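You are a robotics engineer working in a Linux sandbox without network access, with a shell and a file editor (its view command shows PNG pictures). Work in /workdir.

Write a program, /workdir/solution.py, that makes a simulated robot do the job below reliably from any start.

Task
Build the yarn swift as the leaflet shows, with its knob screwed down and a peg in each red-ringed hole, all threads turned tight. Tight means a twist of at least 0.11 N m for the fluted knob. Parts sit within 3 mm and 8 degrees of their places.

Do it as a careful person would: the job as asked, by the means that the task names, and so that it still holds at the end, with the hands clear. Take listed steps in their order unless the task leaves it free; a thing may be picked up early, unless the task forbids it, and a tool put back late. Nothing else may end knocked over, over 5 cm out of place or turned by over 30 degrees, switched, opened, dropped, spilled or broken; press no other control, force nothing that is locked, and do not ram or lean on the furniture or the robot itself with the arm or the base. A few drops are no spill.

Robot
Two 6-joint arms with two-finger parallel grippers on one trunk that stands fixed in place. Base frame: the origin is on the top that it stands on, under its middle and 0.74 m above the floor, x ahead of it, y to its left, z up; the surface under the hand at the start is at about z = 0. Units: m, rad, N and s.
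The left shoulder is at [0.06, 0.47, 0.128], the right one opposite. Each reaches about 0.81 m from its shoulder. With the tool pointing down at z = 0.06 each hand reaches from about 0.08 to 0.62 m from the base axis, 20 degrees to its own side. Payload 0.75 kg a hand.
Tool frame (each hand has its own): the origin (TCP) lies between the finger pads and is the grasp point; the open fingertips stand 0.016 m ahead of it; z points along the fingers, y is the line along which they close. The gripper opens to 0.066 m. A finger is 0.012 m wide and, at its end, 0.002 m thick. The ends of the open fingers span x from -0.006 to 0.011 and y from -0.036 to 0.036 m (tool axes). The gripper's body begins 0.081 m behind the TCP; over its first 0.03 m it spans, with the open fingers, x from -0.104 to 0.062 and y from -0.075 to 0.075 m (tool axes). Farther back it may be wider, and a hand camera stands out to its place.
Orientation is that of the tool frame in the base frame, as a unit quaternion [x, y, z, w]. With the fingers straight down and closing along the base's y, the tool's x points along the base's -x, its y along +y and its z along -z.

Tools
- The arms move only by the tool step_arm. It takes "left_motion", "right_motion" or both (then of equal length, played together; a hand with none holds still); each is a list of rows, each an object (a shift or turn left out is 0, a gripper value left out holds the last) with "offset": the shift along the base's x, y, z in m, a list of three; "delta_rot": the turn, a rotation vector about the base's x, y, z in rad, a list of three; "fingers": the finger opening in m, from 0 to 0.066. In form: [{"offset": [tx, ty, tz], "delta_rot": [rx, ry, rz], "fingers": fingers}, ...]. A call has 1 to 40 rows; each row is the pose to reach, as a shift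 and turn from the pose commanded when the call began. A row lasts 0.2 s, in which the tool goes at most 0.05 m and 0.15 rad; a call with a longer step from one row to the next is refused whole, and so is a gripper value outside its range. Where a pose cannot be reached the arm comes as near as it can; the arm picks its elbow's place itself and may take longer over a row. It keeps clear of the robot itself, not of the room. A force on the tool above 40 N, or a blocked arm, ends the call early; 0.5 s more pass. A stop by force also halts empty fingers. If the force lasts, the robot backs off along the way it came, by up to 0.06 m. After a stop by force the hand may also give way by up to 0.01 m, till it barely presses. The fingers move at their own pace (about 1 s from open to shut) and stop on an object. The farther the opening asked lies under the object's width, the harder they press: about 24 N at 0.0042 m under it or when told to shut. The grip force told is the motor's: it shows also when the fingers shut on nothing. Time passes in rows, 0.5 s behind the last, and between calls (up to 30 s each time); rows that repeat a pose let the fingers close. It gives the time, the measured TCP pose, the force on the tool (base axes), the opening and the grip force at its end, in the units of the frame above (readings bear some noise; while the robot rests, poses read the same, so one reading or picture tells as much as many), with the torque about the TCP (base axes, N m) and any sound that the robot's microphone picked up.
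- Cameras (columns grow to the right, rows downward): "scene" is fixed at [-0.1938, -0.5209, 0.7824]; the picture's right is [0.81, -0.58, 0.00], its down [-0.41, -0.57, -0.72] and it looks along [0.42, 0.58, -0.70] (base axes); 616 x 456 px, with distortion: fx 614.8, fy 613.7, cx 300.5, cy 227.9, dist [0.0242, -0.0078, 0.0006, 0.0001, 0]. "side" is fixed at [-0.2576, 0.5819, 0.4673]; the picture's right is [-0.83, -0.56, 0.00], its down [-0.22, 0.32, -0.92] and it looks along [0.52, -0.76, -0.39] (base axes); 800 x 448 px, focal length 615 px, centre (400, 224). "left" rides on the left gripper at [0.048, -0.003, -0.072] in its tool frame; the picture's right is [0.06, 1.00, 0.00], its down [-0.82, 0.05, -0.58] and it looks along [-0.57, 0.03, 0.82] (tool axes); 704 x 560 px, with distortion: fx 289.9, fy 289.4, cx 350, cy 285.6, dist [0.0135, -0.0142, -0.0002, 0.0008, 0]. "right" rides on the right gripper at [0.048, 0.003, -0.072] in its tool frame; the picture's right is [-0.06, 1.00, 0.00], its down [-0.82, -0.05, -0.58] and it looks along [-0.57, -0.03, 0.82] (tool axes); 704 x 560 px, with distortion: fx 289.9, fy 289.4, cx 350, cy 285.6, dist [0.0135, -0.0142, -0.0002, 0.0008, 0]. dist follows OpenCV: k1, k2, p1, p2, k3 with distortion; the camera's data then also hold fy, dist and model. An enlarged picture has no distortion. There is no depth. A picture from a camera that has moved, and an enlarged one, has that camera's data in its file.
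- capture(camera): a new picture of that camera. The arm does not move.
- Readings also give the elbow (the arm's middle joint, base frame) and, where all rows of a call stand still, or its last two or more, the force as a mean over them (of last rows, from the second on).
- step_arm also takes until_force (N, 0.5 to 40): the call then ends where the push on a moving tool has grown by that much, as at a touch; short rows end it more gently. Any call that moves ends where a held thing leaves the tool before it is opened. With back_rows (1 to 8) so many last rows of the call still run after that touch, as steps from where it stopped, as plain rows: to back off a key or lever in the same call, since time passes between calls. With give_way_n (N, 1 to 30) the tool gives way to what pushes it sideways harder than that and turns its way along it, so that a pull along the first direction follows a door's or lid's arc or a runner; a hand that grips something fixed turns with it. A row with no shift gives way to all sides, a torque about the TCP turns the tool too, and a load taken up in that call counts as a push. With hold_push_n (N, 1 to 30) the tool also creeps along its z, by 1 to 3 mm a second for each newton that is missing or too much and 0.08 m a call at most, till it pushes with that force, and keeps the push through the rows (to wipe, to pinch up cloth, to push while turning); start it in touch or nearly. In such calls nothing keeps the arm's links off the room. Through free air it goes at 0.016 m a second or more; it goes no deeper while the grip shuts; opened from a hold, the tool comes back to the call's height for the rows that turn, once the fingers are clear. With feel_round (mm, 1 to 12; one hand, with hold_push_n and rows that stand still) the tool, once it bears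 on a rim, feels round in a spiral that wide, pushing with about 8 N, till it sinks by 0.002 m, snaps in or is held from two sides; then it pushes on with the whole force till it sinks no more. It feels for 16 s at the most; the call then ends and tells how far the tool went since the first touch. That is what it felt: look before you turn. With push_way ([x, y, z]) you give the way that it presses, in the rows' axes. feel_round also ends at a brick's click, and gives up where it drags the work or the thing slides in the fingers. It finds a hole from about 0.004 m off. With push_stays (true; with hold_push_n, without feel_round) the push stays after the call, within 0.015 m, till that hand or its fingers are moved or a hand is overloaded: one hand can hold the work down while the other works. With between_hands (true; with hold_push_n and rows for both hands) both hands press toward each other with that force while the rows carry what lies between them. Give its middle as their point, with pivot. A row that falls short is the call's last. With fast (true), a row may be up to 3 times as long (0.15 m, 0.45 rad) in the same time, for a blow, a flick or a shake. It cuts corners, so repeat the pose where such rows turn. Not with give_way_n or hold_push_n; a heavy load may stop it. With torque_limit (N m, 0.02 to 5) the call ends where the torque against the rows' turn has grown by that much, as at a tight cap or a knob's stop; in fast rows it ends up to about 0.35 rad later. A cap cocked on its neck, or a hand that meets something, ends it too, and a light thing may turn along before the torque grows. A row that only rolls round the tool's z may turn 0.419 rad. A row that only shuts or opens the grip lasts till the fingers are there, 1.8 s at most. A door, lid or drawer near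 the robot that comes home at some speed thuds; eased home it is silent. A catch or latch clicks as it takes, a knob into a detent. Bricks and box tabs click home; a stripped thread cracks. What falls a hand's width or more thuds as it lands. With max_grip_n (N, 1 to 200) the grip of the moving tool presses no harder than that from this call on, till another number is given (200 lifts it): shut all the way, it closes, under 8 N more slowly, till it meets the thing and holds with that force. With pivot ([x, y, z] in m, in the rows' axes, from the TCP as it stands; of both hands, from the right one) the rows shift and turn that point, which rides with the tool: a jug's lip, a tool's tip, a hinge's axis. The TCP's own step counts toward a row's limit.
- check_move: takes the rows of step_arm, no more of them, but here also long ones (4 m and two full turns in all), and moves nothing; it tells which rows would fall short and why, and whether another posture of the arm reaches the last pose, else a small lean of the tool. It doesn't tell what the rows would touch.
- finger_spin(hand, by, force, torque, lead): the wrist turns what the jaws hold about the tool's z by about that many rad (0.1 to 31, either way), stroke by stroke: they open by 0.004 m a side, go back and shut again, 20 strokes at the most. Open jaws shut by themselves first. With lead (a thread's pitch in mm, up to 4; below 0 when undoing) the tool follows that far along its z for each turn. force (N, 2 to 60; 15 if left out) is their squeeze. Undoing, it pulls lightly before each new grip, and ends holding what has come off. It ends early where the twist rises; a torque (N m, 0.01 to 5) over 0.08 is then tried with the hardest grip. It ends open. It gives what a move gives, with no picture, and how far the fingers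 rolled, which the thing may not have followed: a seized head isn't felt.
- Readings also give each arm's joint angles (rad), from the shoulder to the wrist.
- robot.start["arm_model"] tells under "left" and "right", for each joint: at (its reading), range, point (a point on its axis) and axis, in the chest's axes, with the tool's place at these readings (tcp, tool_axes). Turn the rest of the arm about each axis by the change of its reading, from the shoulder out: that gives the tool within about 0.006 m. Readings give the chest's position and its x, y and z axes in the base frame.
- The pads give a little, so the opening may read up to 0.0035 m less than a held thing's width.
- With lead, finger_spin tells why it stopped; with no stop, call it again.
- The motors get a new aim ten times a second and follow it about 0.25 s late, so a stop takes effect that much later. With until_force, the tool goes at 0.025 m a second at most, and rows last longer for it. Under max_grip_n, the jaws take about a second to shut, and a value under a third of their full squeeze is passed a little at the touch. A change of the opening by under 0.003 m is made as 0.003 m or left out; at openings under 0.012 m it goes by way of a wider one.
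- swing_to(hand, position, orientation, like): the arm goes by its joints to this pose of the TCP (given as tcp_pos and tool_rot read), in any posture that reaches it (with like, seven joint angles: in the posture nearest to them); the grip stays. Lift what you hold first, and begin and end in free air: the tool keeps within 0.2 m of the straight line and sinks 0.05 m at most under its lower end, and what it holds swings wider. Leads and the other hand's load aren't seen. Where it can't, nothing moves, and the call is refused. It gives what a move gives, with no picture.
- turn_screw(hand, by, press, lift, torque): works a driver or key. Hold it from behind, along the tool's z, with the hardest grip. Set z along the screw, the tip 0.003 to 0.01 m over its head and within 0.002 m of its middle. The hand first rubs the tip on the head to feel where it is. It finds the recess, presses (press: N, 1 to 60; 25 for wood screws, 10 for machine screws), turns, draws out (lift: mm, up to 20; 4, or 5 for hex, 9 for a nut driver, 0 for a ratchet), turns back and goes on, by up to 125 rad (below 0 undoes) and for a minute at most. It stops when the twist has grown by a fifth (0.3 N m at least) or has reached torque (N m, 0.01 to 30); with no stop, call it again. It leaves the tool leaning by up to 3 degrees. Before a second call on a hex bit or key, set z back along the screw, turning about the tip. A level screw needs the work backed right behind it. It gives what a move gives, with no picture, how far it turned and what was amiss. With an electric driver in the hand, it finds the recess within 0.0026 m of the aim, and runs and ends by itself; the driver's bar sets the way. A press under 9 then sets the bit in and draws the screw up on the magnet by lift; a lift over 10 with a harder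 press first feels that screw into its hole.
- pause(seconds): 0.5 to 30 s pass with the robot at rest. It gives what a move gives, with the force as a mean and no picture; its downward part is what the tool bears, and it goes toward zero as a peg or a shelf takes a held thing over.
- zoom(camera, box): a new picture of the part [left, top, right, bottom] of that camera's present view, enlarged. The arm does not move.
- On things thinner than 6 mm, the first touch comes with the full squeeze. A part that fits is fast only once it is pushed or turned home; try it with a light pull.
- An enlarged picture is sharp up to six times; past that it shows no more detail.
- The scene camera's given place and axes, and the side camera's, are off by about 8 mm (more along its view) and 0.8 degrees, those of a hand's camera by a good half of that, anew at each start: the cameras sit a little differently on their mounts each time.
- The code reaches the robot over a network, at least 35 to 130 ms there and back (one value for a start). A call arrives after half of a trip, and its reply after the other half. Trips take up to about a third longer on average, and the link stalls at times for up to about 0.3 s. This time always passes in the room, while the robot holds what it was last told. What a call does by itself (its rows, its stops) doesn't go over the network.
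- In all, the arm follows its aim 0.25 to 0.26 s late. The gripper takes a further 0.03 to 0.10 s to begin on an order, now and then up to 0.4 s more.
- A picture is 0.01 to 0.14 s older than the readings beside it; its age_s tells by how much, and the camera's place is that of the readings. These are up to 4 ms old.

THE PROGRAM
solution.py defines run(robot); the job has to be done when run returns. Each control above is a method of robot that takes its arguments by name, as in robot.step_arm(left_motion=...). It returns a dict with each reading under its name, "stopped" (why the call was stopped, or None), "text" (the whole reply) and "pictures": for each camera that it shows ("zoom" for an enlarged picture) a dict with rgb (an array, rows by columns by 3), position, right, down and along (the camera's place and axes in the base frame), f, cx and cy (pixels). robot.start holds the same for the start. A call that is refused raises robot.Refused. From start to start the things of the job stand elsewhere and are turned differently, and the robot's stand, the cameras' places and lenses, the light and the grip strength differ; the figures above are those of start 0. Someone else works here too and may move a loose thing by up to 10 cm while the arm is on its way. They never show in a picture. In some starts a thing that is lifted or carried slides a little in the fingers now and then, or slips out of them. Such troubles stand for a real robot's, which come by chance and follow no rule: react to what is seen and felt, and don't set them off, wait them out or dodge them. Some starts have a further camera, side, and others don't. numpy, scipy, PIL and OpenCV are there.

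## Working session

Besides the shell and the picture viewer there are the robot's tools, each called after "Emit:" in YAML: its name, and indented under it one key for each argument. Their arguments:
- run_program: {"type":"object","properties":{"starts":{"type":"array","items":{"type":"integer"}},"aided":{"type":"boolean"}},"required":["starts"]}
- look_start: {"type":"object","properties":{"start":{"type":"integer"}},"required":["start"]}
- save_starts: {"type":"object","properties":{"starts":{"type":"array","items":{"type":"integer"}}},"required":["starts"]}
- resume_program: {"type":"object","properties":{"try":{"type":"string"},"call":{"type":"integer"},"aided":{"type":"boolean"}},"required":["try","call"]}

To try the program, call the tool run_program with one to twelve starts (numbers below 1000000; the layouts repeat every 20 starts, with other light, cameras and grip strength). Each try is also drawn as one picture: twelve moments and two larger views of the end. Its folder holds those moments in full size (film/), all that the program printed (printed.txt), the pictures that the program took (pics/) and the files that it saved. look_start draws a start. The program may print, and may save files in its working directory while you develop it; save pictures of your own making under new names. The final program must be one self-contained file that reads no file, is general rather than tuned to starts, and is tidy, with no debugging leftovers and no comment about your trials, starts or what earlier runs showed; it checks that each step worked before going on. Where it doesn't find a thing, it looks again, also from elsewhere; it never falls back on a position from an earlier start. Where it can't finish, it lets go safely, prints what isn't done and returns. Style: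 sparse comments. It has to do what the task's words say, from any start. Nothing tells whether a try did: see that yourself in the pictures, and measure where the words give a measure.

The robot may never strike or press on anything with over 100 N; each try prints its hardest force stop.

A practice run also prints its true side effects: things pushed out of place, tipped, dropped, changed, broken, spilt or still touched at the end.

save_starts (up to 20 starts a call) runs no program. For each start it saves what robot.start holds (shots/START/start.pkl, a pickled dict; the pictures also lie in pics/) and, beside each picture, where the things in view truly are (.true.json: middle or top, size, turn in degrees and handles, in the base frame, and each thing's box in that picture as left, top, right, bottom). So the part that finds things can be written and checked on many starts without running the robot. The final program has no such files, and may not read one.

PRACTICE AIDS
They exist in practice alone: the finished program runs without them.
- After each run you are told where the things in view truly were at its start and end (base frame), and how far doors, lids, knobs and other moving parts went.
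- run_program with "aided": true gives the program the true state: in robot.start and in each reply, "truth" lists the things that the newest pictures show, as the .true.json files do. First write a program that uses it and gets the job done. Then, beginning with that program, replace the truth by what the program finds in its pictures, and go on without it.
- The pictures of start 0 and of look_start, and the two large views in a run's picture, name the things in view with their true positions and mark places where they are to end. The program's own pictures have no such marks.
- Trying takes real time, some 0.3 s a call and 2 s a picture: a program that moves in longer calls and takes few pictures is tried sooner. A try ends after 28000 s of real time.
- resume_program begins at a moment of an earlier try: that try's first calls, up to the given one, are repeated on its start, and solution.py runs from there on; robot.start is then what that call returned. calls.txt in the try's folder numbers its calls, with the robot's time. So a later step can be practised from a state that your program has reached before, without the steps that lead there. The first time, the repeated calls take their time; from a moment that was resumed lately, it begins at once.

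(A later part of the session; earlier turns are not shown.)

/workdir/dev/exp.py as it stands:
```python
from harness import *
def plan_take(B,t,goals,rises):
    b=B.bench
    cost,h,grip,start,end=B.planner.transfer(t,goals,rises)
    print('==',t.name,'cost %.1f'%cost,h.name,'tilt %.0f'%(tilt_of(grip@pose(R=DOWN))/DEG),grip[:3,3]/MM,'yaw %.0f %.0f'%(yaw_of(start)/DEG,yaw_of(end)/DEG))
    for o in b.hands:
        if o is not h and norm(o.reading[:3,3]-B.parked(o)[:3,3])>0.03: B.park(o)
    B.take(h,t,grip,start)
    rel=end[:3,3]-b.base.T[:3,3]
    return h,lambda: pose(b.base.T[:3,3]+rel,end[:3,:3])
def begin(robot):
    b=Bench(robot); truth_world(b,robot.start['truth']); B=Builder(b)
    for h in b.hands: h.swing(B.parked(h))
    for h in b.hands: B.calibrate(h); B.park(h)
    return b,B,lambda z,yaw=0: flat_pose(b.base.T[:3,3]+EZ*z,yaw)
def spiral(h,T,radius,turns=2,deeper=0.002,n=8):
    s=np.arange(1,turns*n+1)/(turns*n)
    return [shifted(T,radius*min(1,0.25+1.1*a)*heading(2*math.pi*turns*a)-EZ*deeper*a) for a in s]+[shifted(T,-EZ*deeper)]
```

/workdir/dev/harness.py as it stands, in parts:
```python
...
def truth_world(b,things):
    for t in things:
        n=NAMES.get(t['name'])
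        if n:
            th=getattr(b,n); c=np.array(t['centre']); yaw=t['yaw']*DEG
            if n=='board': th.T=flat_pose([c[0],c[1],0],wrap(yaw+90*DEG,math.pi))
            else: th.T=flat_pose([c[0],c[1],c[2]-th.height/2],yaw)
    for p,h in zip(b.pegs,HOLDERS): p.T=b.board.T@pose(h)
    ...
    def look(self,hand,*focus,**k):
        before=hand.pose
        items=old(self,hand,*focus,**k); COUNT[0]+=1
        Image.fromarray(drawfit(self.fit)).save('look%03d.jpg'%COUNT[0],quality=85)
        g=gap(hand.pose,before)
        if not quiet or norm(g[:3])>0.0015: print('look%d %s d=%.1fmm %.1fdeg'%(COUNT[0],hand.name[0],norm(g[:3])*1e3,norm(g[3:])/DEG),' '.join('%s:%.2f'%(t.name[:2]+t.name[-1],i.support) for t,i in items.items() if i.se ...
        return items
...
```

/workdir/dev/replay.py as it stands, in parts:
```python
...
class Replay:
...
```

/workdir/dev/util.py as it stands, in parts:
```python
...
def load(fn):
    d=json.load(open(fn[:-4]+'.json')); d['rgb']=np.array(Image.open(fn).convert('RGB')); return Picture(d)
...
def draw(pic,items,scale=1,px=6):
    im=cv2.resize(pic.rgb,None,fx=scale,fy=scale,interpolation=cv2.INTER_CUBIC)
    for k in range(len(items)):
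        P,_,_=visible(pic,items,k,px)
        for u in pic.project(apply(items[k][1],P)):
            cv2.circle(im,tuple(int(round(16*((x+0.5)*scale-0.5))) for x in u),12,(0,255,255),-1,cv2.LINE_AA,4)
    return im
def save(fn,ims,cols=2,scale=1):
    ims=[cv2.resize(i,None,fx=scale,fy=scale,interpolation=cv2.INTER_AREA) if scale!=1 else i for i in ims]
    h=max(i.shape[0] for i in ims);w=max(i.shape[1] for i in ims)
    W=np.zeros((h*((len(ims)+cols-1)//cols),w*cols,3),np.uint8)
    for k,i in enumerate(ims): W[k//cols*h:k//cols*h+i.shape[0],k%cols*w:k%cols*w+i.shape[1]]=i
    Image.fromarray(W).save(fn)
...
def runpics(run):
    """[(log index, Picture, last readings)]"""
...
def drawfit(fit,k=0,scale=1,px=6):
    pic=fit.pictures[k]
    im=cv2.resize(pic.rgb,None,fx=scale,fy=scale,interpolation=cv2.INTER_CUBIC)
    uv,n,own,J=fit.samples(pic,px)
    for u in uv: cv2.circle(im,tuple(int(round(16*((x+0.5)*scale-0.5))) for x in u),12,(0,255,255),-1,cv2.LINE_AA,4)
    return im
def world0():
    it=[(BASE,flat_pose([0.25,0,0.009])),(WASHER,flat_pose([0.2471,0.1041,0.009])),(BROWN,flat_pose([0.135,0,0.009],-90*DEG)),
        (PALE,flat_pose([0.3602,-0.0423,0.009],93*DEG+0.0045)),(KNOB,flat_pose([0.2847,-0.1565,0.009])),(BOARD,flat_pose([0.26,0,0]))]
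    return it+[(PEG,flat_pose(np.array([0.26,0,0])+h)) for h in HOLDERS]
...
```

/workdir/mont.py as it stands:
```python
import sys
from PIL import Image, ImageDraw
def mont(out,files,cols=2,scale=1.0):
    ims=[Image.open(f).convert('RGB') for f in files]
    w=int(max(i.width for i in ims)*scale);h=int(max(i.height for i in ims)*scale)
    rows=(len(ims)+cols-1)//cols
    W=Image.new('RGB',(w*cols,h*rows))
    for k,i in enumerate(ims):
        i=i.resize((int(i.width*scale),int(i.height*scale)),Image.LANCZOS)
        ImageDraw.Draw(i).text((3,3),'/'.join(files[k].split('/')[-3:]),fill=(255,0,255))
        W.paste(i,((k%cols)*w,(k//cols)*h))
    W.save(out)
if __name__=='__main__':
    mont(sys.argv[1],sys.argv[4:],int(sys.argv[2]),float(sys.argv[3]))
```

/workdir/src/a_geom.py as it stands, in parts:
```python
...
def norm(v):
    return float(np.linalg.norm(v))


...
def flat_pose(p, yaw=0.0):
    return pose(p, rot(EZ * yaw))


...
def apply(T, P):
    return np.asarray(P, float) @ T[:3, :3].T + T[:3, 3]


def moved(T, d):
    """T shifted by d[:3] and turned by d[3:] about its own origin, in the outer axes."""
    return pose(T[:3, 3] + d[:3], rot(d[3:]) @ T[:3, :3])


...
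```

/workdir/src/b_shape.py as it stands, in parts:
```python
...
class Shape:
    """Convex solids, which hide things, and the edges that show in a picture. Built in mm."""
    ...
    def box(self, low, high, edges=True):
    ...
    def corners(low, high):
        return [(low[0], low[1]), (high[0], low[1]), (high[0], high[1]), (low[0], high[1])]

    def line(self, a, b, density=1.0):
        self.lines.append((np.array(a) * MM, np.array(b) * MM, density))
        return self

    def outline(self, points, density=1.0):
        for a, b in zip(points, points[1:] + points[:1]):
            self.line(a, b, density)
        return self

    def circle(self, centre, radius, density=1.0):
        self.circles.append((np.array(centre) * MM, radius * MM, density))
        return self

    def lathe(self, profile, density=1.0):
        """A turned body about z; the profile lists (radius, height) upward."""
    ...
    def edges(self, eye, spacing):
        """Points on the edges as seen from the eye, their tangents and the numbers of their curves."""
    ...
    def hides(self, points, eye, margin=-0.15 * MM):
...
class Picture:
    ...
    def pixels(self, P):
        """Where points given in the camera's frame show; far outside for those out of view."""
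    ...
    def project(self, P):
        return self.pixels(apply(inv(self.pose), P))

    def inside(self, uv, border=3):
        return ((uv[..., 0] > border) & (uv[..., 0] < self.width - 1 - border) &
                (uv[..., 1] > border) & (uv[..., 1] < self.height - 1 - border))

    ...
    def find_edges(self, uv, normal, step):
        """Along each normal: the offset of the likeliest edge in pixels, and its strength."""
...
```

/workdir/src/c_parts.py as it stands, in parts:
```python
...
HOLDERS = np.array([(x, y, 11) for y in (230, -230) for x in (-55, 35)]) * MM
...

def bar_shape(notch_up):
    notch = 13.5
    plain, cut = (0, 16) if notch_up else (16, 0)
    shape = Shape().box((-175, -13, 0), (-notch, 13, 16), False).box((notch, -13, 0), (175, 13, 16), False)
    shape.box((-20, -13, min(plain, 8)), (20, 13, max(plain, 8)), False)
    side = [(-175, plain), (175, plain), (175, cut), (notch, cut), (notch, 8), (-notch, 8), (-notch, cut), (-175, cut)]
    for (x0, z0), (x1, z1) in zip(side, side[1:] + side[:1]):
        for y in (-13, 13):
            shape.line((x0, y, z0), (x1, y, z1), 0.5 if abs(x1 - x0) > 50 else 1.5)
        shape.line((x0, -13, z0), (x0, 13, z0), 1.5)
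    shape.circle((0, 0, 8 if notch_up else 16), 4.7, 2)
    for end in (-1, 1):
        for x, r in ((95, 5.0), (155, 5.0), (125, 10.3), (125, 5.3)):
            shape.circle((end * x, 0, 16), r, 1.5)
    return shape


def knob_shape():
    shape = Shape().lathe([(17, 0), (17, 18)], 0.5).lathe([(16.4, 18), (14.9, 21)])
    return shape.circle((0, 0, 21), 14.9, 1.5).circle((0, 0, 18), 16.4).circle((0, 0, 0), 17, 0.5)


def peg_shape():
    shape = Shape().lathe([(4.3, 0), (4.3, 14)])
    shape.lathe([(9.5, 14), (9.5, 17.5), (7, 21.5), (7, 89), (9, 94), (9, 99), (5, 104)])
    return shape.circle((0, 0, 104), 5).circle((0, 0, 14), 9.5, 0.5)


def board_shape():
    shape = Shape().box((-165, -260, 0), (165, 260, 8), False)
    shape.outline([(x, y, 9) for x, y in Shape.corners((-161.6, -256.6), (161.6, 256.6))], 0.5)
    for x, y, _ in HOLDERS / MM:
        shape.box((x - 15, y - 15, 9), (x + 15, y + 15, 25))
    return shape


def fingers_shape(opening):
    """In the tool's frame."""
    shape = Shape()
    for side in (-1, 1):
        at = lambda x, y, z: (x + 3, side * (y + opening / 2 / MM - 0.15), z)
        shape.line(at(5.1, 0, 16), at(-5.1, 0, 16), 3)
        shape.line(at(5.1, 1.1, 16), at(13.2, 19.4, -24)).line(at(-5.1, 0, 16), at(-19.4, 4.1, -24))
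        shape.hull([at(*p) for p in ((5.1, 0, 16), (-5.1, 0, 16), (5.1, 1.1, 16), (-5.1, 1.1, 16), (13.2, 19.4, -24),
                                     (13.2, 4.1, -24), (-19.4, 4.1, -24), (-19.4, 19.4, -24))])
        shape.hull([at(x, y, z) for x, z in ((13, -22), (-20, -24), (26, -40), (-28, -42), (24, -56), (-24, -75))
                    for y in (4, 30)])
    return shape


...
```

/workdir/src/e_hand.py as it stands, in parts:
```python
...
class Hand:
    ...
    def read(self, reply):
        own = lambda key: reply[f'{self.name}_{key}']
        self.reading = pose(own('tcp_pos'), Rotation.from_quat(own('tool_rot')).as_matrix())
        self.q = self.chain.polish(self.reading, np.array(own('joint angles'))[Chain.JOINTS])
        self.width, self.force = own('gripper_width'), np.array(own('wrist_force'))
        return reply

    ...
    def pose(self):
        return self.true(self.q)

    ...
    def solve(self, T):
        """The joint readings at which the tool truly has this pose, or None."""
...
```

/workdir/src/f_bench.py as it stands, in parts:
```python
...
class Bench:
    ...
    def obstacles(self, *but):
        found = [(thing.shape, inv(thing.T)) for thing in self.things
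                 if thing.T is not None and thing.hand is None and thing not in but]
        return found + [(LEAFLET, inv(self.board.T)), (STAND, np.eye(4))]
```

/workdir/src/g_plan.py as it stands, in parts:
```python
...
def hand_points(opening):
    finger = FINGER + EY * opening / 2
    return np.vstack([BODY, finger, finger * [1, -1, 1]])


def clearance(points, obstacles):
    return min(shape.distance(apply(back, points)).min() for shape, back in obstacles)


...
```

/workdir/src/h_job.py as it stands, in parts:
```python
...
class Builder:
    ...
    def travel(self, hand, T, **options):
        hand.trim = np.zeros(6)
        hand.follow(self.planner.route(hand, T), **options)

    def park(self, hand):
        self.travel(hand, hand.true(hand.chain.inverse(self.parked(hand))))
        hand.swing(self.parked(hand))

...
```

```bash
cd /workdir; cat dev/shapefit.py | head -60; python mont.py pics/m.png 2 1.2 runs/014_start0/look0{11,13}.jpg
```

```text
from util import *
P0=dict(b_rub=8,b_side=18,b_top=24,b_rt=64,h_r0=22,h_r1=17,h_top=34,s_r=4,s_tr=3,s_thr=59,s_ch=69,b_rr=70,
 w_r=15,w_h=4.5,a_h=4.5,a_c=4.5,a_1=95,a_2=125,a_3=155,a_ring=9,a_n=13.3,a_nd=8,a_ri=5.2,
 p_c=9.5,p_c1=17,p_s=7,p_s0=21,p_s1=88,p_hr=9,p_h0=93,p_h1=98,p_t=5,ho=15,
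 k_r=17,k_h=17,k_r1=16,k_rt=14,k_h1=17.5, bd_i=3, bd_h=8)
def shapes(p):
    g=type('P',(),p)
    base=Shape().lathe([(g.b_rr,0),(70,g.b_rub),(70,g.b_side),(g.b_rt,g.b_top),(g.h_r0,g.b_top),(g.h_r1,g.h_top),(g.s_r,g.h_top),(g.s_r,g.s_ch),(g.s_tr,70)])
    for r,z in[(g.b_rr,0),(70,g.b_rub),(70,g.b_side),(g.b_rt,g.b_top),(g.h_r0,g.b_top),(g.h_r1,g.h_top),(g.s_r,g.h_top),(g.s_r,g.s_thr),(g.s_tr,70)]: base.circle((0,0,z),r)
    w=Shape().lathe([(g.w_r,0),(g.w_r,8)]).circle((0,0,8),g.w_r).circle((0,0,0),g.w_r).circle((0,0,8),g.w_h)
    def arm(up):
        s=Shape()
        s.box((-175,-13,0),(-g.a_n,13,16),False).box((g.a_n,-13,0),(175,13,16),False)
        s.box((-20,-13,0 if up else g.a_nd),(20,13,g.a_nd if up else 16),False)
        a,b=(0,16) if up else (16,0)
        side=[(-175,a),(175,a),(175,b),(g.a_n,b),(g.a_n,g.a_nd),(-g.a_n,g.a_nd),(-g.a_n,b),(-175,b)]
        for y in(-13,13): s.outline([(x,y,z) for x,z in side])
        for x,z in side: s.line((x,-13,z),(x,13,z))
        s.circle((0,0,g.a_nd if up else 16),g.a_c)
        for e in(-1,1):
            s.circle((e*g.a_1,0,16),g.a_h).circle((e*g.a_3,0,16),g.a_h).circle((e*g.a_2,0,16),g.a_ring).circle((e*g.a_2,0,16),g.a_ri)
        return s
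    peg=Shape().lathe([(g.p_c,14),(g.p_c,g.p_c1),(g.p_s,g.p_s0),(g.p_s,g.p_s1),(g.p_hr,g.p_h0),(g.p_hr,g.p_h1),(g.p_t,104)]).circle((0,0,104),g.p_t).circle((0,0,14),g.p_c)
    knob=Shape().lathe([(g.k_r,0),(g.k_r,g.k_h),(g.k_r1,g.k_h+1e-9),(g.k_r1,g.k_h1),(g.k_rt,21)]).circle((0,0,21),g.k_rt).circle((0,0,g.k_h1),g.k_r1)
    bd=Shape().box((-165,-260,0),(165,260,g.bd_h))
    bd.outline([(x,y,9) for x,y in Shape.corners((-165+g.bd_i,-260+g.bd_i),(165-g.bd_i,260-g.bd_i))])
    for x in(-55,35):
        for y in(-230,230): bd.box((x-g.ho,y-g.ho,9),(x+g.ho,y+g.ho,25))
    return base,w,arm(1),arm(0),peg,knob,bd
def items(p):
    base,w,br,pa,peg,knob,bd=shapes(p)
    it=[(base,flat_pose([0.25,0,0.009])),(w,flat_pose([0.247+p['wx']*MM,0.104+p['wy']*MM,0.009])),(br,flat_pose([0.135,0,0.009],-90*DEG)),
        (pa,flat_pose([0.36+p['px']*MM,-0.042+p['py']*MM,0.009],93*DEG+p['pa']*0.01)),(knob,flat_pose([0.285+p['kx']*MM,-0.157+p['ky']*MM,0.009])),(bd,flat_pose([0.26,0,0]))]
    for x in(0.205,0.295):
        for y in(-0.23,0.23): it.append((peg,flat_pose([x,y,0.011])))
    return it
P0.update(wx=0,wy=0,px=0,py=0,pa=0,kx=0,ky=0)
if __name__=='__main__':
    groups=[[load(f'runs/002_start0/pics/{i:03d}_zoom.png') for i in range(7,12)],[load(f'runs/003_start0/pics/{i:03d}_zoom.png') for i in range(3,7)]+[load('runs/003_start0/pics/000_left.png')]]
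    cam=[np.zeros(6) for g in groups]
    # hand-picked matches for a first pose
    def pnp(k,ms):
        def f(d): return np.concatenate([groups[k][i].pixels(apply(inv(moved(groups[k][i].given,d)),X))-u for i,X,u in ms]+[d/np.array([.01]*3+[.03]*3)])
        cam[k]=least_squares(f,np.zeros(6)).x; print(cam[k],f(cam[k]))
    pnp(0,[(0,[.25,0,.079],(372,131)),(1,[.205,.23,.115],(444,131)),(1,[.295,.23,.115],(283,57)),(2,[.205,-.23,.115],(549,67)),(2,[.295,-.23,.115],(362,26))])
    pnp(1,[(1,[.25,0,.079],(293/.8,219/.8)),(3,[.247,.104,.017],(278/.8,208/.8)),(2,[.285,-.157,.03],(248/.8,243/.8)),(0,[.3535,.083,.025],(277/.8,240/.8))])
    names=list(P0); x=np.array([P0[n] for n in names],float); x0=x.copy()
    for it_,step in enumerate([3,3,2,2,1.5,1.5,1,1,1,1]):
        its=[items(dict(zip(names,x+1e-5*e))) for e in np.vstack([np.zeros(len(x)),np.eye(len(x))])]
        rows=[];res=[];wt=[]
        for gi,g in enumerate(groups):
            for pic in g:
                pic.pose=moved(pic.given,cam[gi])
                for k in range(len(its[0])):
                    def pts(I,fixed=pic.pose[:3,3]):
                        sh,T=I[k]; eye=apply(inv(T),fixed); P,Tn,cv=sh.edges(eye,sp); return apply(T,P),Tn@T[:3,:3].T
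                    sp=5*norm(its[0][k][1][:3,3]-pic.pose[:3,3])/pic.f[0]
                    W,Tn=pts(its[0]); uv=pic.project(W); ok=pic.inside(uv)
                    if not ok.any(): continue
                    for s2,T2 in its[0]:
```

View /workdir/pics/m.png

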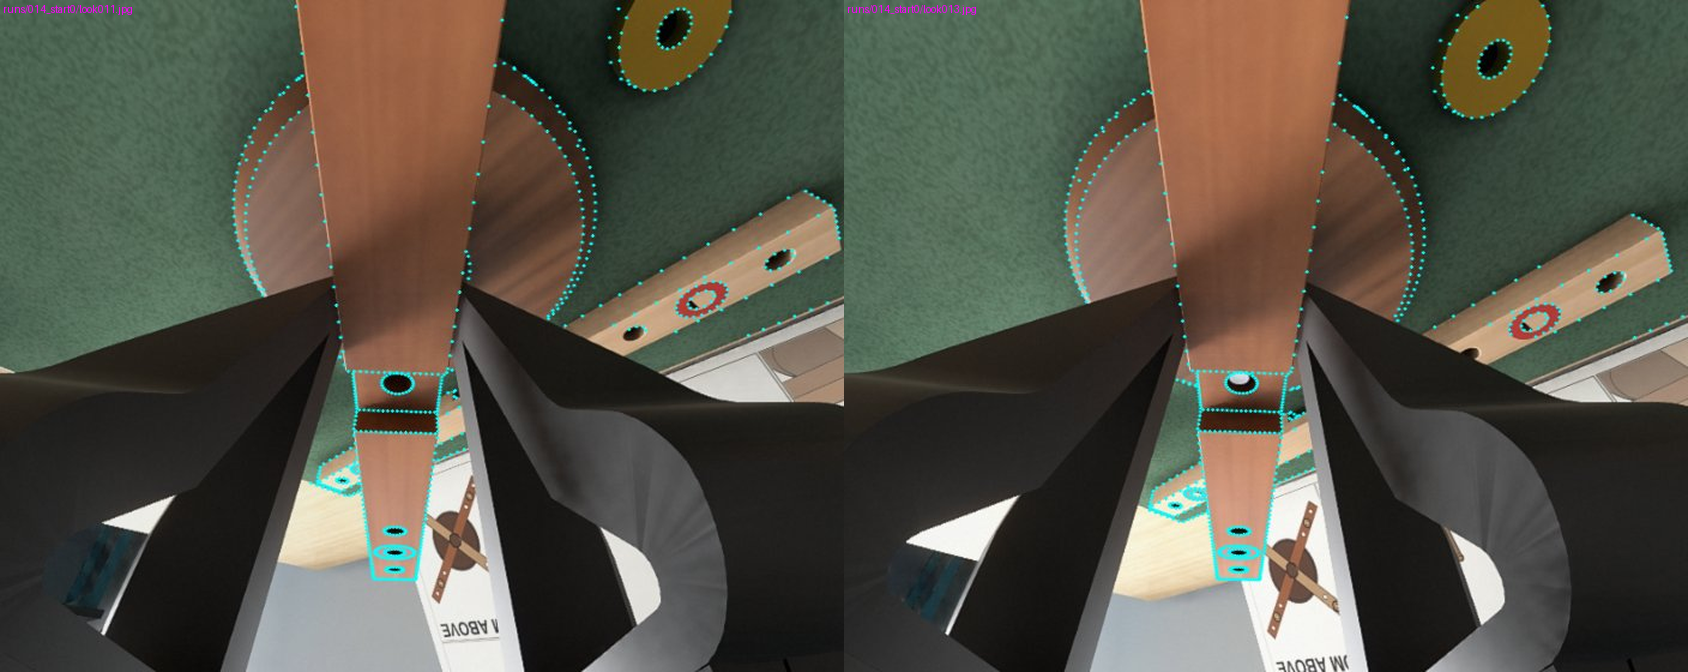

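```bash
cd /workdir; cat > solution.py <<'E'
import sys; sys.path[:0]=['/workdir/src','/workdir/dev']
from exp import *
def run(robot):
    robot=Log(robot)
    try: go(robot)
    finally: robot.save(); pickle.dump(V,open('views.pkl','wb'))
V=[]
def go(robot):
    b,B,seat=begin(robot); rng=np.random.default_rng(1)
    for h in b.hands:
        spots=[(b.base,(0,0,.085)),(b.base,(0,0,.09)),(b.base,(0.03,0,.085)),(b.brown,(0,0,.03)),(b.brown,(-.11*h.side,0,.03)),(b.brown,(0.02,0,.04)),(b.pale,(0.0,0,.04)),(b.pale,(.11*h.side,0,.04))]
        spots+=[(b.washer,(0,0,.02)),(b.pegs[0],(0,0,.12)),(b.pegs[1],(0,0,.12))] if h.side>0 else [(b.knob,(0,0,.035)),(b.knob,(0,0,.05)),(b.pegs[2],(0,0,.12))]
        for t,p in spots:
            p=apply(t.T,p)
            for _ in range(40):
                az=math.atan2(*(p-h.chain.shoulder)[1::-1])+rng.uniform(-1.6,1.6)
                R=rot(EZ*az)@rot(-EY*rng.uniform(-0.2,0.4))@DOWN
                T=pose(p-R@TIP,R)
                if h.solve(T) is not None and clearance(apply(T,hand_points(h.width)),b.obstacles())>0.01: break
            else: continue
            try: B.travel(h,T)
            except Trouble as e: print(e); continue
            robot.pause(seconds=0.5); b.look(h,t); pic=b.fit.pictures[0]
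            c=pic.project(apply(t.T,apply(inv(t.T),p)*[1,1,0]+EZ*t.height*0.7)); c=np.clip(c,(90,72),(614,488))
            z=Picture(robot.zoom(camera=h.name,box=[int(c[0]-88),int(c[1]-70),int(c[0]+88),int(c[1]+70)])['pictures']['zoom'])
            z.pose=pic.pose; pic.cache={}
            V.append((h.name,pic,z,h.pose,h.width,h.reading))
        B.park(h)
E
```

```text
(no output)
```

Emit:
run_program:
  starts: [0]
  aided: true

```text
start 0: the program ran to its end; ended at 191 s after 107 calls; force stops 0; side effects: none; picture: runs/015_start0/film.png
truly, at the start (base frame, m): swift base middle [0.25, 0.0, 0.044], turned -90.0 degrees; thick bearing washer middle [0.247, 0.104, 0.013], turned 97.0 degrees; brown swift arm middle [0.135, 0.0, 0.017], turned -90.0 degrees; pale swift arm middle [0.36, -0.042, 0.017], turned 93.0 degrees; skein peg middle [0.295, -0.23, 0.063], turned -90.0 degrees; skein peg middle [0.295, 0.23, 0.063], turned -90.0 degrees; skein peg middle [0.205, -0.23, 0.063], turned -90.0 degrees; skein peg middle [0.205, 0.23, 0.063], turned -90.0 degrees; fluted knob middle [0.285, -0.157, 0.02], turned 104.0 degrees; green felt board middle [0.26, 0.0, 0.013], turned -90.0 degrees; swift leaflet middle [0.53, 0.0, 0.133], turned -90.0 degrees
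truly, at the end (base frame, m): swift base middle [0.25, 0.0, 0.044], turned -90.0 degrees; thick bearing washer middle [0.309, 0.163, 0.013], turned 98.0 degrees; brown swift arm middle [0.135, 0.0, 0.017], turned -90.0 degrees; pale swift arm middle [0.36, -0.042, 0.017], turned 93.0 degrees; skein peg middle [0.295, -0.23, 0.063], turned -90.0 degrees; skein peg middle [0.295, 0.23, 0.063], turned -90.0 degrees; skein peg middle [0.205, -0.23, 0.063], turned -90.0 degrees; skein peg middle [0.205, 0.23, 0.063], turned -90.0 degrees; fluted knob middle [0.285, -0.157, 0.02], turned 104.0 degrees
truly, parts that move: door lever turns from 0 (shut) to 40 (open) degrees: -0 at the start, -0 to -0 on the way, -0 at the end
```

```bash
cd /workdir/dev; cat > t7.py <<'E'
from util import *
V=pickle.load(open('../runs/015_start0/views.pkl','rb')); print(len(V))
W=world0(); ims=[]
for k,(n,pic,z,T,w,r) in enumerate(V):
    im=draw(z,W+[(fingers_shape(w),T)][:0],1,14); cv2.putText(im,str(k),(10,30),0,1,(255,0,255),2); ims.append(im)
save('../pics/m.png',[ims[i] for i in (0,3,4,6,7,9,12,19,20)],3,0.8)
E
python t7.py
```

```text
22
```

View /workdir/pics/m.png

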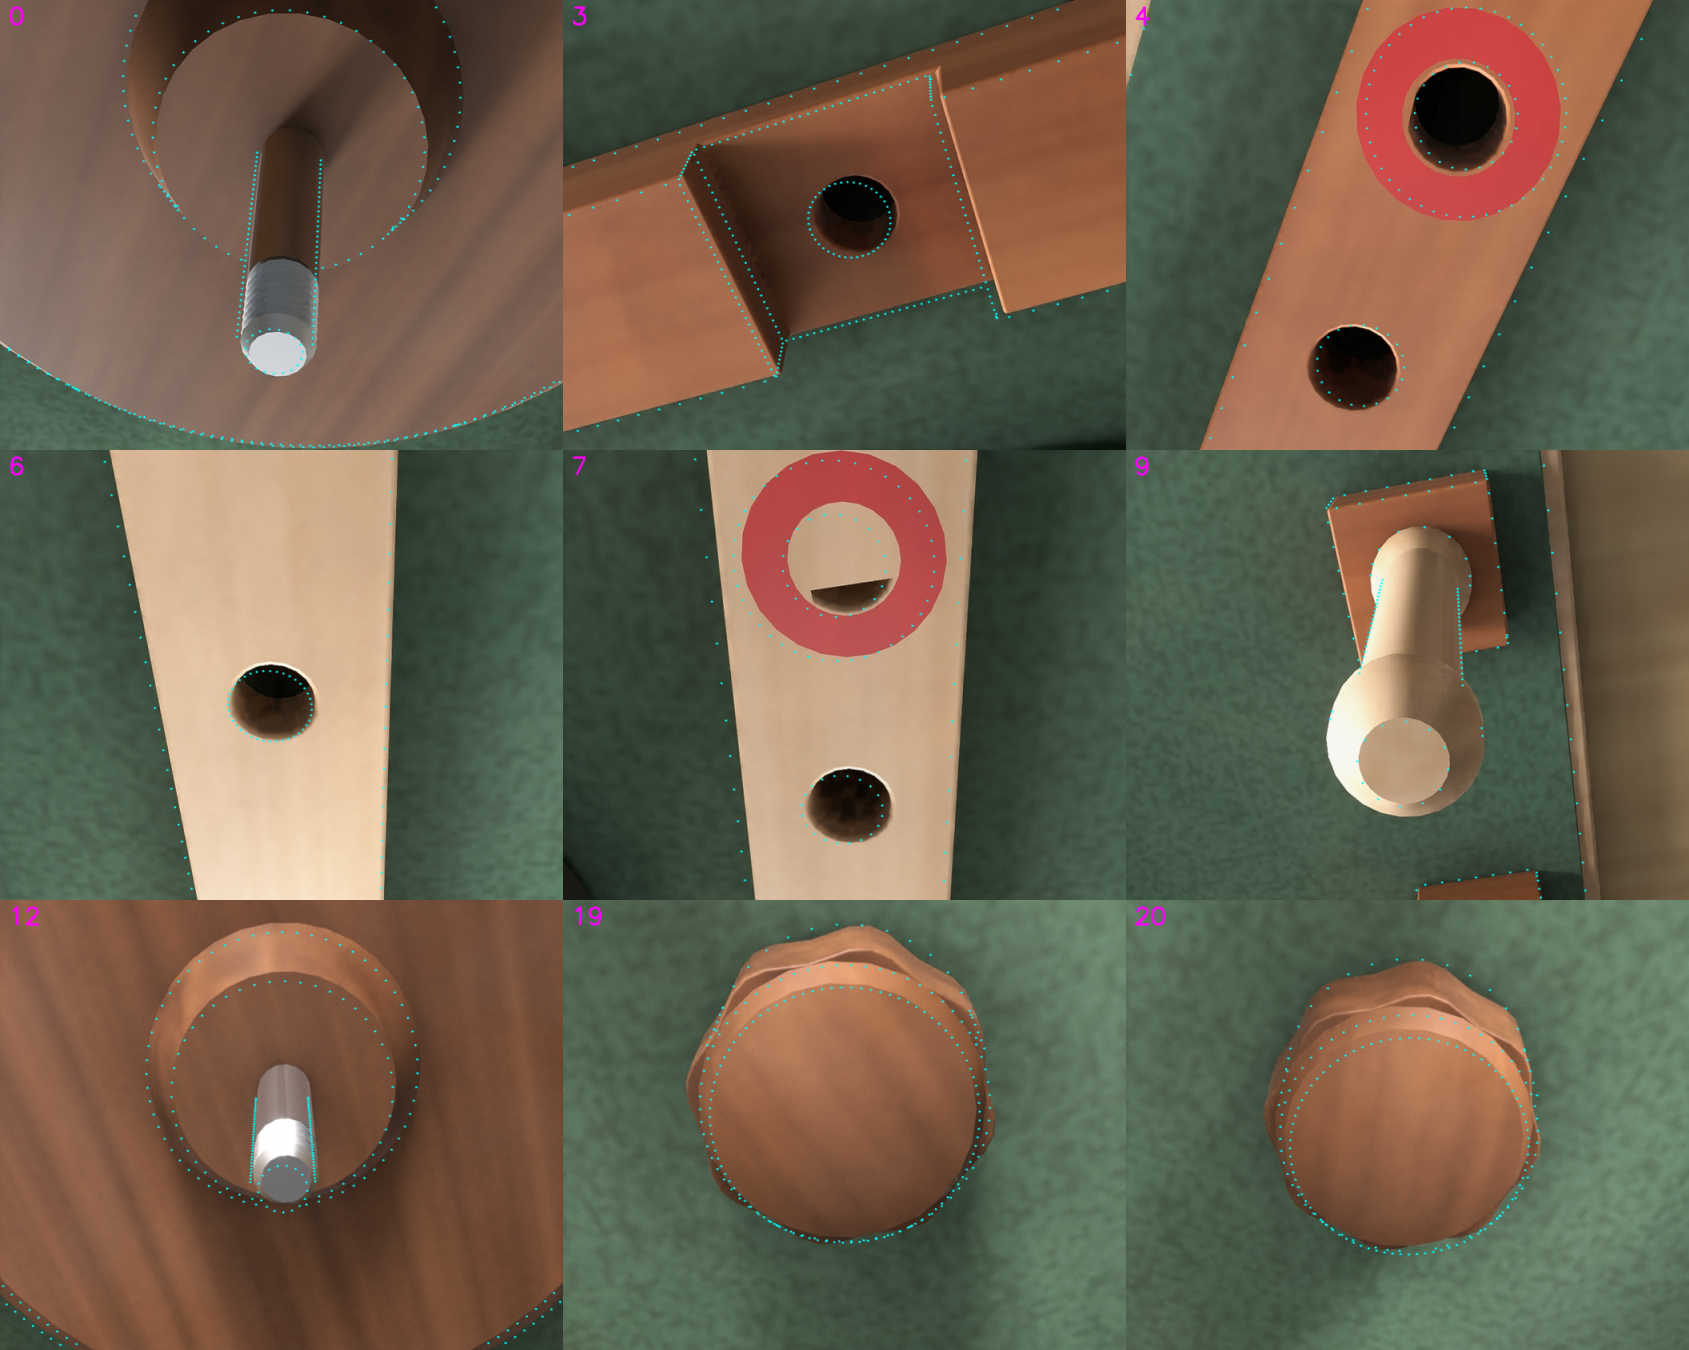

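```bash
cd /workdir/dev; cat > ba.py <<'E'
from util import *
P0=dict(b_rub=10,b_side=18,b_top=24,b_rt=64,b_r=70,h_r0=22,h_r1=17,h_top=34,s_r=4,s_tr=3,s_top=70,
 a_h=5,a_c=4.7,a_1=95,a_2=125,a_3=155,a_ring=10.3,a_ri=5.5,a_rz=16,a_hz=16,a_n=13.5,a_nd=8,a_ty=13,a_tz=16,a_by=13,a_bz=0,a_e=175,
 p_c=9.5,p_c1=17.5,p_s=7,p_hr=9,p_h0=94,p_h1=99,p_t=5,p_top=104,ho=15,hz=25,
 k_r1=16.4,k_rt=14.9,k_h1=18,k_h=21,bd_x=161.6,bd_y=256.6,bd_h=9,px=0.2,py=-0.3,pa=0.45,kx=-0.3,ky=0.5,
 lf=0,lx=0,ly=0,lk=0,rf=0,rx=0,ry=0,rk=0)
def items(p):
    g=type('P',(),p)
    base=Shape().lathe([(g.b_r,0),(g.b_r,g.b_side),(g.b_rt,g.b_top),(g.h_r0,g.b_top),(g.h_r1,g.h_top)]).lathe([(g.s_r,34),(g.s_r,69)],2)
    for r,z,d in[(g.b_r,g.b_rub,.5),(g.b_r,g.b_side,1),(g.b_rt,g.b_top,1),(g.h_r0,g.b_top,1),(g.h_r1,g.h_top,1),(g.s_tr,g.s_top,2)]: base.circle((0,0,z),r,d)
    def arm(up):
        s=Shape().box((-174,-12,1),(-14.5,12,15),False).box((14.5,-12,1),(174,12,15),False).box((-20,-12,1 if up else 9),(20,12,7 if up else 15),False)
        for y in(-1,1):
            for e in(-1,1):
                s.line((e*(g.a_n if up else 0),y*g.a_ty,g.a_tz),(e*174,y*g.a_ty,g.a_tz)); s.line((e*(0 if up else g.a_n),y*g.a_by,g.a_bz),(e*174,y*g.a_by,g.a_bz),.5)
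            s.line((-13,y*g.a_ty,g.a_nd+(g.a_tz-16)*up),(13,y*g.a_ty,g.a_nd+(g.a_tz-16)*up))
            s.line((y*g.a_e,-12,g.a_tz),(y*g.a_e,12,g.a_tz))
            if up: s.line((y*g.a_n,-12,g.a_tz),(y*g.a_n,12,g.a_tz))
        s.circle((0,0,g.a_hz-8*up),g.a_c,2)
        for e in(-1,1):
            s.circle((e*g.a_1,0,g.a_hz),g.a_h,1.5).circle((e*g.a_3,0,g.a_hz),g.a_h,1.5).circle((e*g.a_2,0,g.a_rz),g.a_ring).circle((e*g.a_2,0,g.a_rz),g.a_ri)
        return s
    peg=Shape().lathe([(g.p_c,14),(g.p_c,g.p_c1),(g.p_s,21.5),(g.p_s,89),(g.p_hr,g.p_h0),(g.p_hr,g.p_h1),(g.p_t,g.p_top)]).circle((0,0,g.p_top),g.p_t).circle((0,0,g.p_h1),g.p_hr).circle((0,0,g.p_h0),g.p_hr).circle((0,0,14),g.p_c)
    knob=Shape().lathe([(15,0),(15,17)],0).lathe([(g.k_r1,g.k_h1),(g.k_rt,g.k_h)]).circle((0,0,g.k_h),g.k_rt).circle((0,0,g.k_h1),g.k_r1)
    bd=Shape().box((-165,-260,0),(165,260,8),False).outline([(x,y,g.bd_h) for x,y in Shape.corners((-g.bd_x,-g.bd_y),(g.bd_x,g.bd_y))])
    for x in(-55,35):
        for y in(-230,230): bd.box((x-g.ho,y-g.ho,9),(x+g.ho,y+g.ho,g.hz))
    it=[(base,flat_pose([0.25,0,0.009])),(arm(1),flat_pose([0.135,0,0.009],-90*DEG)),(arm(0),flat_pose([0.36+g.px*MM,-0.042+g.py*MM,0.009],93*DEG+g.pa*0.01)),
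        (knob,flat_pose([0.285+g.kx*MM,-0.157+g.ky*MM,0.009])),(bd,flat_pose([0.26,0,0]))]
    return it+[(peg,flat_pose(np.array([0.26,0,0])+h)) for h in HOLDERS]
V=pickle.load(open('../runs/015_start0/views.pkl','rb'))
names=list(P0); x=np.array([P0[n] for n in names],float); x0=x.copy(); cams=[v[1].pose.copy() for v in V]; N=len(x)
def proj(pic,cam,W,p,h,full):
    uv=pic.pixels(apply(inv(cam),W))
    if full:
        d=uv-pic.centre; uv=uv+d*(p[h+'f']*0.01+p[h+'k']*0.01*(d*d).sum(1)[:,None]/290**2)+[p[h+'x'],p[h+'y']]
    return uv
for it_,step in enumerate([2,1.5,1,1,1]):
    ps=[dict(zip(names,x+1e-6*e)) for e in np.vstack([np.zeros(N),np.eye(N)])]; its=[items(p) for p in ps]
    A=[];R=[];Wt=[];tag=[]
    for vi,(hn,full,zoom,tool,w,_) in enumerate(V):
        cam=cams[vi]; occl=its[0]+[(fingers_shape(w),tool)]
        for pic in(full,zoom):
            st=step*(1 if pic is full else 1.8)
            for k,(sh,T) in enumerate(its[0]):
                eye=apply(inv(T),cam[:3,3]); sp=(7 if pic is full else 14)*max(norm(eye),.08)/pic.f[0]
                P,Tn,cv=sh.edges(eye,sp); W=apply(T,P); f=lambda W,c=cam,p=ps[0]: proj(pic,c,W,p,hn[0],pic is full)
                uv=f(W); ok=pic.inside(uv,12)
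                for s2,T2 in occl:
                    if ok.any(): I=inv(T2); ok[ok]=~s2.hides(apply(I,W[ok]),apply(I,cam[:3,3]),-0.15*MM if s2 is sh else 1*MM)
                if ok.sum()<5: continue
                uv=uv[ok]; t=f(W[ok]+1e-5*Tn[ok]@T[:3,:3].T)-uv; n=np.c_[-t[:,1],t[:,0]]/np.linalg.norm(t,axis=1)[:,None]
                off,s=pic.find_edges(uv,n,st); J=np.zeros((len(uv),N+6*len(V)))
                for j in range(N):
                    if names[j][0] not in ('bhs','a','ap','k','bh','p','p','p','p')[k]+'lr': continue
                    P2=its[j+1][k][0].edges(eye,sp)[0]
                    if len(P2)==len(P): J[:,j]=((f(apply(its[j+1][k][1],P2[ok]),p=ps[j+1])-uv)*n).sum(1)/1e-6
                for j in range(6): J[:,N+6*vi+j]=((f(W[ok],moved(cam,np.eye(6)[j]*1e-6))-uv)*n).sum(1)/1e-6
                A.append(J/st);R.append(off/st);Wt.append(s**2);tag+=[(pic is full,k,c) for c in cv[ok]]
    A,R,Wt=np.vstack(A),np.concatenate(R),np.concatenate(Wt); d=np.zeros(A.shape[1]); pr=np.r_[np.ones(N)*2,np.tile([1e4]*3+[1e3]*3,len(V))]
    for _ in range(6):
        w=Wt/(1+((R-A@d)/0.7)**2)**2; H=A.T@(A*w[:,None])+np.diag(pr); d=np.linalg.solve(H,A.T@(w*R)-pr*np.r_[x-x0,np.zeros(6*len(V))])
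    x+=d[:N]; cams=[moved(c,d[N+6*i:N+6*i+6]) for i,c in enumerate(cams)]
    print(it_,len(R),np.median(np.abs(R-A@d)))
sd=np.sqrt(np.diag(np.linalg.inv(H)))[:N]
print(' '.join('%s=%.2f(%.2f)'%(n,v,s) for n,v,s in zip(names,x,sd)))
np.set_printoptions(precision=2)
for v,c in zip(V,cams): g=gap(v[1].pose,c); print(v[0][0],g[:3]*1e3,g[3:]/DEG,end=';')
pickle.dump(cams,open('cams015.pkl','wb'))
E
time python ba.py
```

```text
0 14697 0.12047239798337048
1 14670 0.12516025035241873
2 14685 0.16384541828804397
3 14702 0.16121126891905524
4 14702 0.1614384267192231
b_rub=9.86(0.13) b_side=17.87(0.09) b_top=23.91(0.09) b_rt=63.93(0.03) b_r=69.98(0.03) h_r0=21.97(0.02) h_r1=16.98(0.02) h_top=33.86(0.10) s_r=4.02(0.01) s_tr=2.99(0.02) s_top=69.87(0.11) a_h=4.90(0.02) a_c=4.58(0.02) a_1=94.97(0.06) a_2=124.90(0.06) a_3=154.93(0.08) a_ring=10.40(0.02) a_ri=5.76(0.02) a_rz=16.23(0.10) a_hz=15.66(0.09) a_n=13.71(0.02) a_nd=7.87(0.06) a_ty=12.97(0.01) a_tz=15.68(0.09) a_by=13.00(0.71) a_bz=0.00(0.71) a_e=174.90(0.10) p_c=9.48(0.12) p_c1=17.18(0.65) p_s=7.00(0.02) p_hr=9.01(0.03) p_h0=93.83(0.21) p_h1=98.85(0.15) p_t=5.00(0.03) p_top=103.94(0.12) ho=14.89(0.03) hz=24.78(0.11) k_r1=16.48(0.03) k_rt=14.92(0.03) k_h1=16.52(0.13) k_h=19.07(0.11) bd_x=160.94(0.04) bd_y=255.96(0.07) bd_h=8.49(0.09) px=-0.01(0.04) py=-0.11(0.06) pa=0.31(0.03) kx=0.07(0.06) ky=0.05(0.07) lf=-0.00(0.06) lx=-0.06(0.05) ly=0.15(0.06) lk=-0.00(0.05) rf=0.01(0.06) rx=0.00(0.04) ry=0.11(0.06) rk=-0.04(0.05)
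l [ 0.51 -0.    0.25] [-0.   -0.04 -0.09];l [-0.78 -0.1   0.4 ] [ 0.   -0.07  0.09];l [-0.17  0.97  0.58] [-0.03  0.01  0.09];l [-0.44  1.3   0.64] [-0.13  0.12 -0.01];l [-0.66 -0.39  0.46] [ 0.02  0.01 -0.02];l [-0.52  1.    0.43] [-0.07  0.07 -0.01];l [0.58 0.77 0.16] [-0.1  -0.09 -0.04];l [ 1.04  0.87 -0.1 ] [-0.1  -0.04 -0.12];l [0.2  0.97 0.48] [0.03 0.04 0.01];l [-0.84  0.11  0.27] [ 0.05 -0.19  0.04];l [-0.81  0.27  0.59] [ 0.05 -0.18  0.11];r [-0.47 -1.    0.34] [ 0.02  0.01 -0.12];r [-0.98 -1.27  0.55] [ 0.04 -0.05 -0.17];r [0.41 1.01 0.42] [ 0.02 -0.06 -0.3 ];r [-0.32 -1.37  0.68] [ 0.08  0.16 -0.03];r [-0.39 -1.47  0.75] [-0.03  0.09  0.01];r [-0.32 -1.68  0.6 ] [ 0.02  0.14 -0.02];r [-1.31 -0.58  0.26] [ 0.12 -0.56  0.16];r [ 0.11 -0.87  0.43] [ 0.06 -0.17  0.07];r [-0.33  0.38  0.78] [-0.06 -0.11 -0.04];r [0.51 0.33 0.84] [-0.07 -0.01  0.05];r [-0.51 -0.52  1.37] [-0.08 -0.03 -0.01];
real	0m14.559s
user	0m15.039s
sys	0m0.663s
```

```bash
cd /workdir/src; python - <<'E'
s=open('c_parts.py').read()
i=s.index('def bar_shape'); j=s.index('def fingers_shape')
s=s[:i]+'''def bar_shape(notch_up):
    notch, top = 13.6, 15.8
    plain, cut = (0.2, top) if notch_up else (top, 0.2)
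    shape = Shape().box((-175, -13, 0.2), (-notch, 13, top), False).box((notch, -13, 0.2), (175, 13, top), False)
    shape.box((-20, -13, min(plain, 8)), (20, 13, max(plain, 8)), False)
    side = [(-175, plain), (175, plain), (175, cut), (notch, cut), (notch, 8), (-notch, 8), (-notch, cut), (-175, cut)]
    for (x0, z0), (x1, z1) in zip(side, side[1:] + side[:1]):
        for y in (-13, 13):
            shape.line((x0, y, z0), (x1, y, z1), 0.5 if abs(x1 - x0) > 50 else 1.5)
        shape.line((x0, -13, z0), (x0, 13, z0), 1.5)
    shape.circle((0, 0, 8 if notch_up else top), 4.6, 2)
    for end in (-1, 1):
        for x, z, r in ((95, top, 4.9), (155, top, 4.9), (125, 16.3, 10.4), (125, 16.3, 5.75)):
            shape.circle((end * x, 0, z), r, 1.5)
    return shape


def knob_shape():
    shape = Shape().lathe([(17, 0), (17, 14)], 0.5).lathe([(16.5, 14), (16.5, 16.6), (14.9, 19.2)], 0.5)
    return shape.circle((0, 0, 19.2), 14.9, 1.5).circle((0, 0, 16.6), 16.5).circle((0, 0, 0), 17, 0.3)


def peg_shape():
    shape = Shape().lathe([(4.3, 0), (4.3, 14)])
    shape.lathe([(9.5, 14), (9.5, 17.3), (7, 21.5), (7, 89), (9, 94), (9, 99), (5, 104)])
    for z, r, density in ((104, 5, 1), (99, 9, 0.5), (94, 9, 0.5), (17.3, 9.5, 0.7), (14, 9.5, 0.7)):
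        shape.circle((0, 0, z), r, density)
    return shape


def board_shape():
    shape = Shape().box((-165, -260, 0), (165, 260, 8), False)
    shape.outline([(x, y, 8.7) for x, y in Shape.corners((-161, -256), (161, 256))], 0.5)
    for x, y, _ in HOLDERS / MM:
        shape.box((x - 14.9, y - 14.9, 9), (x + 14.9, y + 14.9, 24.9))
    return shape


'''+s[j:]
open('c_parts.py','w').write(s)
E
cd ../dev; cat > t8.py <<'E'
from replay import *
from exp import *
# refit the pictures of run 014 one by one with the pipeline
run='/workdir/runs/014_start0'
L=pickle.load(open(run+'/log.pkl','rb')); R=Replay(run); b=Bench(R); truth_world(b,R.start['truth']); t=b.brown
n=0; out=[]
for i,f,k,last in runpics(run):
    h=b.hands[k['camera']=='right']; h.read(last); R.k=i-1; R.n=n; n+=1
    if n==7:
        t.T=t.T; h.held=t; t.hand=h; h.grip=inv(pose(np.array([-26.1,0,20.1])*MM,rot(-EY*10*DEG)@DOWN))
    it=b.look(h)
    if n>8:
        e=(t.T[:3,3]-b.base.T[:3,3]-EZ*0.07)/MM
        if e[2]<1: print(e,'IN' if e[2]<-2 else '  ',b.base.T[:2,3]/MM,end=' | ' if len(out)%2==0 else '\n'); out.append(e)
E
python t8.py
```

```text
[-2.  -3.5 -0.1]    [249.8   0.5] | [-0.9 -5.4  0.1]    [249.8   0.5]
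[ 0.6  0.5 -5.6] IN [249.9   0.5] | [-0.4 -1.1 -3.9] IN [250.    0.4]
[ 1.6 -3.3 -0.3]    [250.    0.4] | [ 2.1 -5.1 -0. ]    [250.    0.4]
[ 0.2 -2.4 -0.5]    [250.    0.3] | [ 0.2 -1.9 -0.9]    [250.    0.2]
[ 0.9 -3.8 -0.1]    [250.1   0.2] | [ 2.1 -5.6  0. ]    [250.1   0.2]
[-0.8  0.2 -5. ] IN [250.2   0.1] | [ 0.  -1.6 -2.9] IN [250.1   0.1]
[ 1.1 -1.6 -0.5]    [250.1  -0. ] | [-0.1 -1.4 -7.8] IN [250.2   0. ]
[-0.  -1.5 -3. ] IN [250.2  -0. ] | [ 0.7 -4.  -0.2]    [250.2  -0.2]
[ 0.8 -5.6  0. ]    [250.2  -0.1] | [-2.2 -2.9 -0.2]    [250.1  -0.1]
[-1.2 -5.2  0. ]    [250.1  -0.1] | [ 1.2 -0.8 -0.7]    [250.2  -0.1]
[ 0.2 -1.2 -5.7] IN [250.2  -0.2] | [ 0.  -2.3 -0.3]    [250.1  -0.2]
[ 0.1 -1.7 -0.8]    [250.2  -0.3] | [ 1.   0.  -3.2] IN [250.2  -0.3]
[-0.6 -2.9 -0.1]    [250.2  -0.4] | [ 0.6 -4.8  0.1]    [250.1  -0.5]
```

```bash
cd /workdir/dev; cat > t8.py <<'E'
from replay import *
from exp import *
run='/workdir/runs/014_start0'
L=pickle.load(open(run+'/log.pkl','rb')); R=Replay(run); b=Bench(R); truth_world(b,R.start['truth']); t=b.brown
n=0; out=[]; np.set_printoptions(precision=2)
G=pose(np.array([-26.1,0,20.1])*MM,rot(-EY*10*DEG)@DOWN)
for i,f,k,last in runpics(run):
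    h=b.hands[k['camera']=='right']; h.read(last); R.k=i-1; R.n=n; n+=1
    if n==7: h.held=t; t.hand=h; h.grip=inv(G)
    it=b.look(h)
    if n==10: Image.fromarray(drawfit(b.fit,0,2)).save('../pics/m.png')
    if 6<n<26:
        e=(t.T[:3,3]-b.base.T[:3,3]-EZ*0.07)/MM; g=gap(G@h.grip,np.eye(4)); r=gap(h.pose,h.reading)
        print(n,e,'grip',g[:3]/MM,g[3:]/DEG,'cam',r[:3]/MM,r[3:]/DEG,'%.2f %.2f'%(it[t].support,it[b.base].support))
E
python t8.py
```

```text
7 [-117.08   -0.3   -48.28] grip [2.03 0.3  1.67] [-0.03 -0.34  0.46] cam [-2.41 -4.92  0.37] [-0.36 -2.25 -2.46] 0.70 1.00
8 [ 1.08 -0.02 12.36] grip [2.08 0.15 1.57] [-0.24 -0.31  0.5 ] cam [-1.91 -5.41  0.78] [ 0.09 -2.36 -1.93] 0.89 0.96
9 [-1.82 -3.22  3.15] grip [2.09 0.13 1.55] [-0.32 -0.31  0.5 ] cam [-2.23 -5.68  0.8 ] [-0.01 -2.31 -1.92] 0.90 0.94
10 [-2.03 -3.49 -0.08] grip [2.12 0.12 3.04] [-0.21 -2.78  0.43] cam [-2.25 -5.62  0.86] [-0.06 -2.34 -1.9 ] 0.89 0.93
11 [-0.87 -5.44  0.14] grip [2.11 0.12 3.12] [-0.09 -2.86  0.42] cam [-2.22 -5.49  0.83] [-0.03 -2.28 -1.9 ] 0.89 0.93
12 [ 1.88 -0.02  2.88] grip [2.31 0.12 3.02] [-0.09 -2.89  0.44] cam [-1.84 -5.26  0.58] [ 0.04 -2.28 -1.83] 0.87 0.95
13 [ 0.6   0.48 -5.6 ] grip [2.   0.14 3.15] [-0.07 -2.86  0.42] cam [-1.8  -5.04  0.45] [ 0.04 -2.24 -1.92] 0.87 0.96
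14 [-0.34 -1.08  3.42] grip [2.21 0.09 3.04] [-0.19 -2.85  0.41] cam [-1.78 -5.23  0.43] [-0.01 -2.26 -1.94] 0.88 0.95
15 [-0.41 -1.1  -3.9 ] grip [2.04 0.1  3.09] [-0.18 -2.85  0.4 ] cam [-1.96 -5.27  0.66] [ 0.08 -2.3  -1.9 ] 0.89 0.94
16 [ 1.51 -1.8   2.01] grip [2.24 0.09 3.02] [-0.2  -2.84  0.41] cam [-1.74 -5.31  0.31] [-0.02 -2.25 -1.84] 0.87 0.94
17 [ 1.59 -3.34 -0.26] grip [2.21 0.09 3.04] [-0.18 -2.84  0.4 ] cam [-1.77 -5.32  0.63] [ 0.02 -2.31 -1.86] 0.87 0.94
18 [ 2.05 -5.08 -0.03] grip [2.31 0.07 3.87] [-0.15 -4.33  0.36] cam [-1.86 -5.27  0.6 ] [-0.01 -2.23 -1.9 ] 0.89 0.93
19 [ 0.09 -2.09  2.51] grip [2.16 0.06 3.9 ] [-0.2  -4.32  0.35] cam [-1.65 -5.07  0.32] [ 0.09 -2.23 -1.82] 0.90 0.95
20 [ 0.21 -2.45 -0.49] grip [2.17 0.09 3.92] [-0.14 -4.31  0.35] cam [-1.44 -5.06  0.46] [ 0.02 -2.22 -1.83] 0.89 0.95
21 [ 0.19 -1.9  -0.88] grip [2.13 0.07 3.95] [-0.23 -4.35  0.35] cam [-1.43 -5.11  0.53] [ 0.03 -2.26 -1.81] 0.89 0.95
22 [ 0.47 -2.12  3.15] grip [2.19 0.04 3.9 ] [-0.29 -4.36  0.35] cam [-1.66 -5.05  0.35] [-0.   -2.25 -1.81] 0.89 0.95
23 [ 0.94 -3.82 -0.11] grip [2.07 0.06 4.32] [-0.2  -4.95  0.32] cam [-1.53 -5.13  0.49] [-0.05 -2.27 -1.82] 0.91 0.93
24 [ 2.11 -5.62  0.04] grip [2.09 0.06 4.36] [-0.17 -4.98  0.32] cam [-1.6  -5.28  0.37] [ 0.04 -2.24 -1.83] 0.90 0.93
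25 [-0.22 -0.78  3.3 ] grip [2.12 0.06 4.32] [-0.15 -4.99  0.33] cam [-1.53 -5.04  0.15] [-0.01 -2.29 -1.81] 0.89 0.94
```

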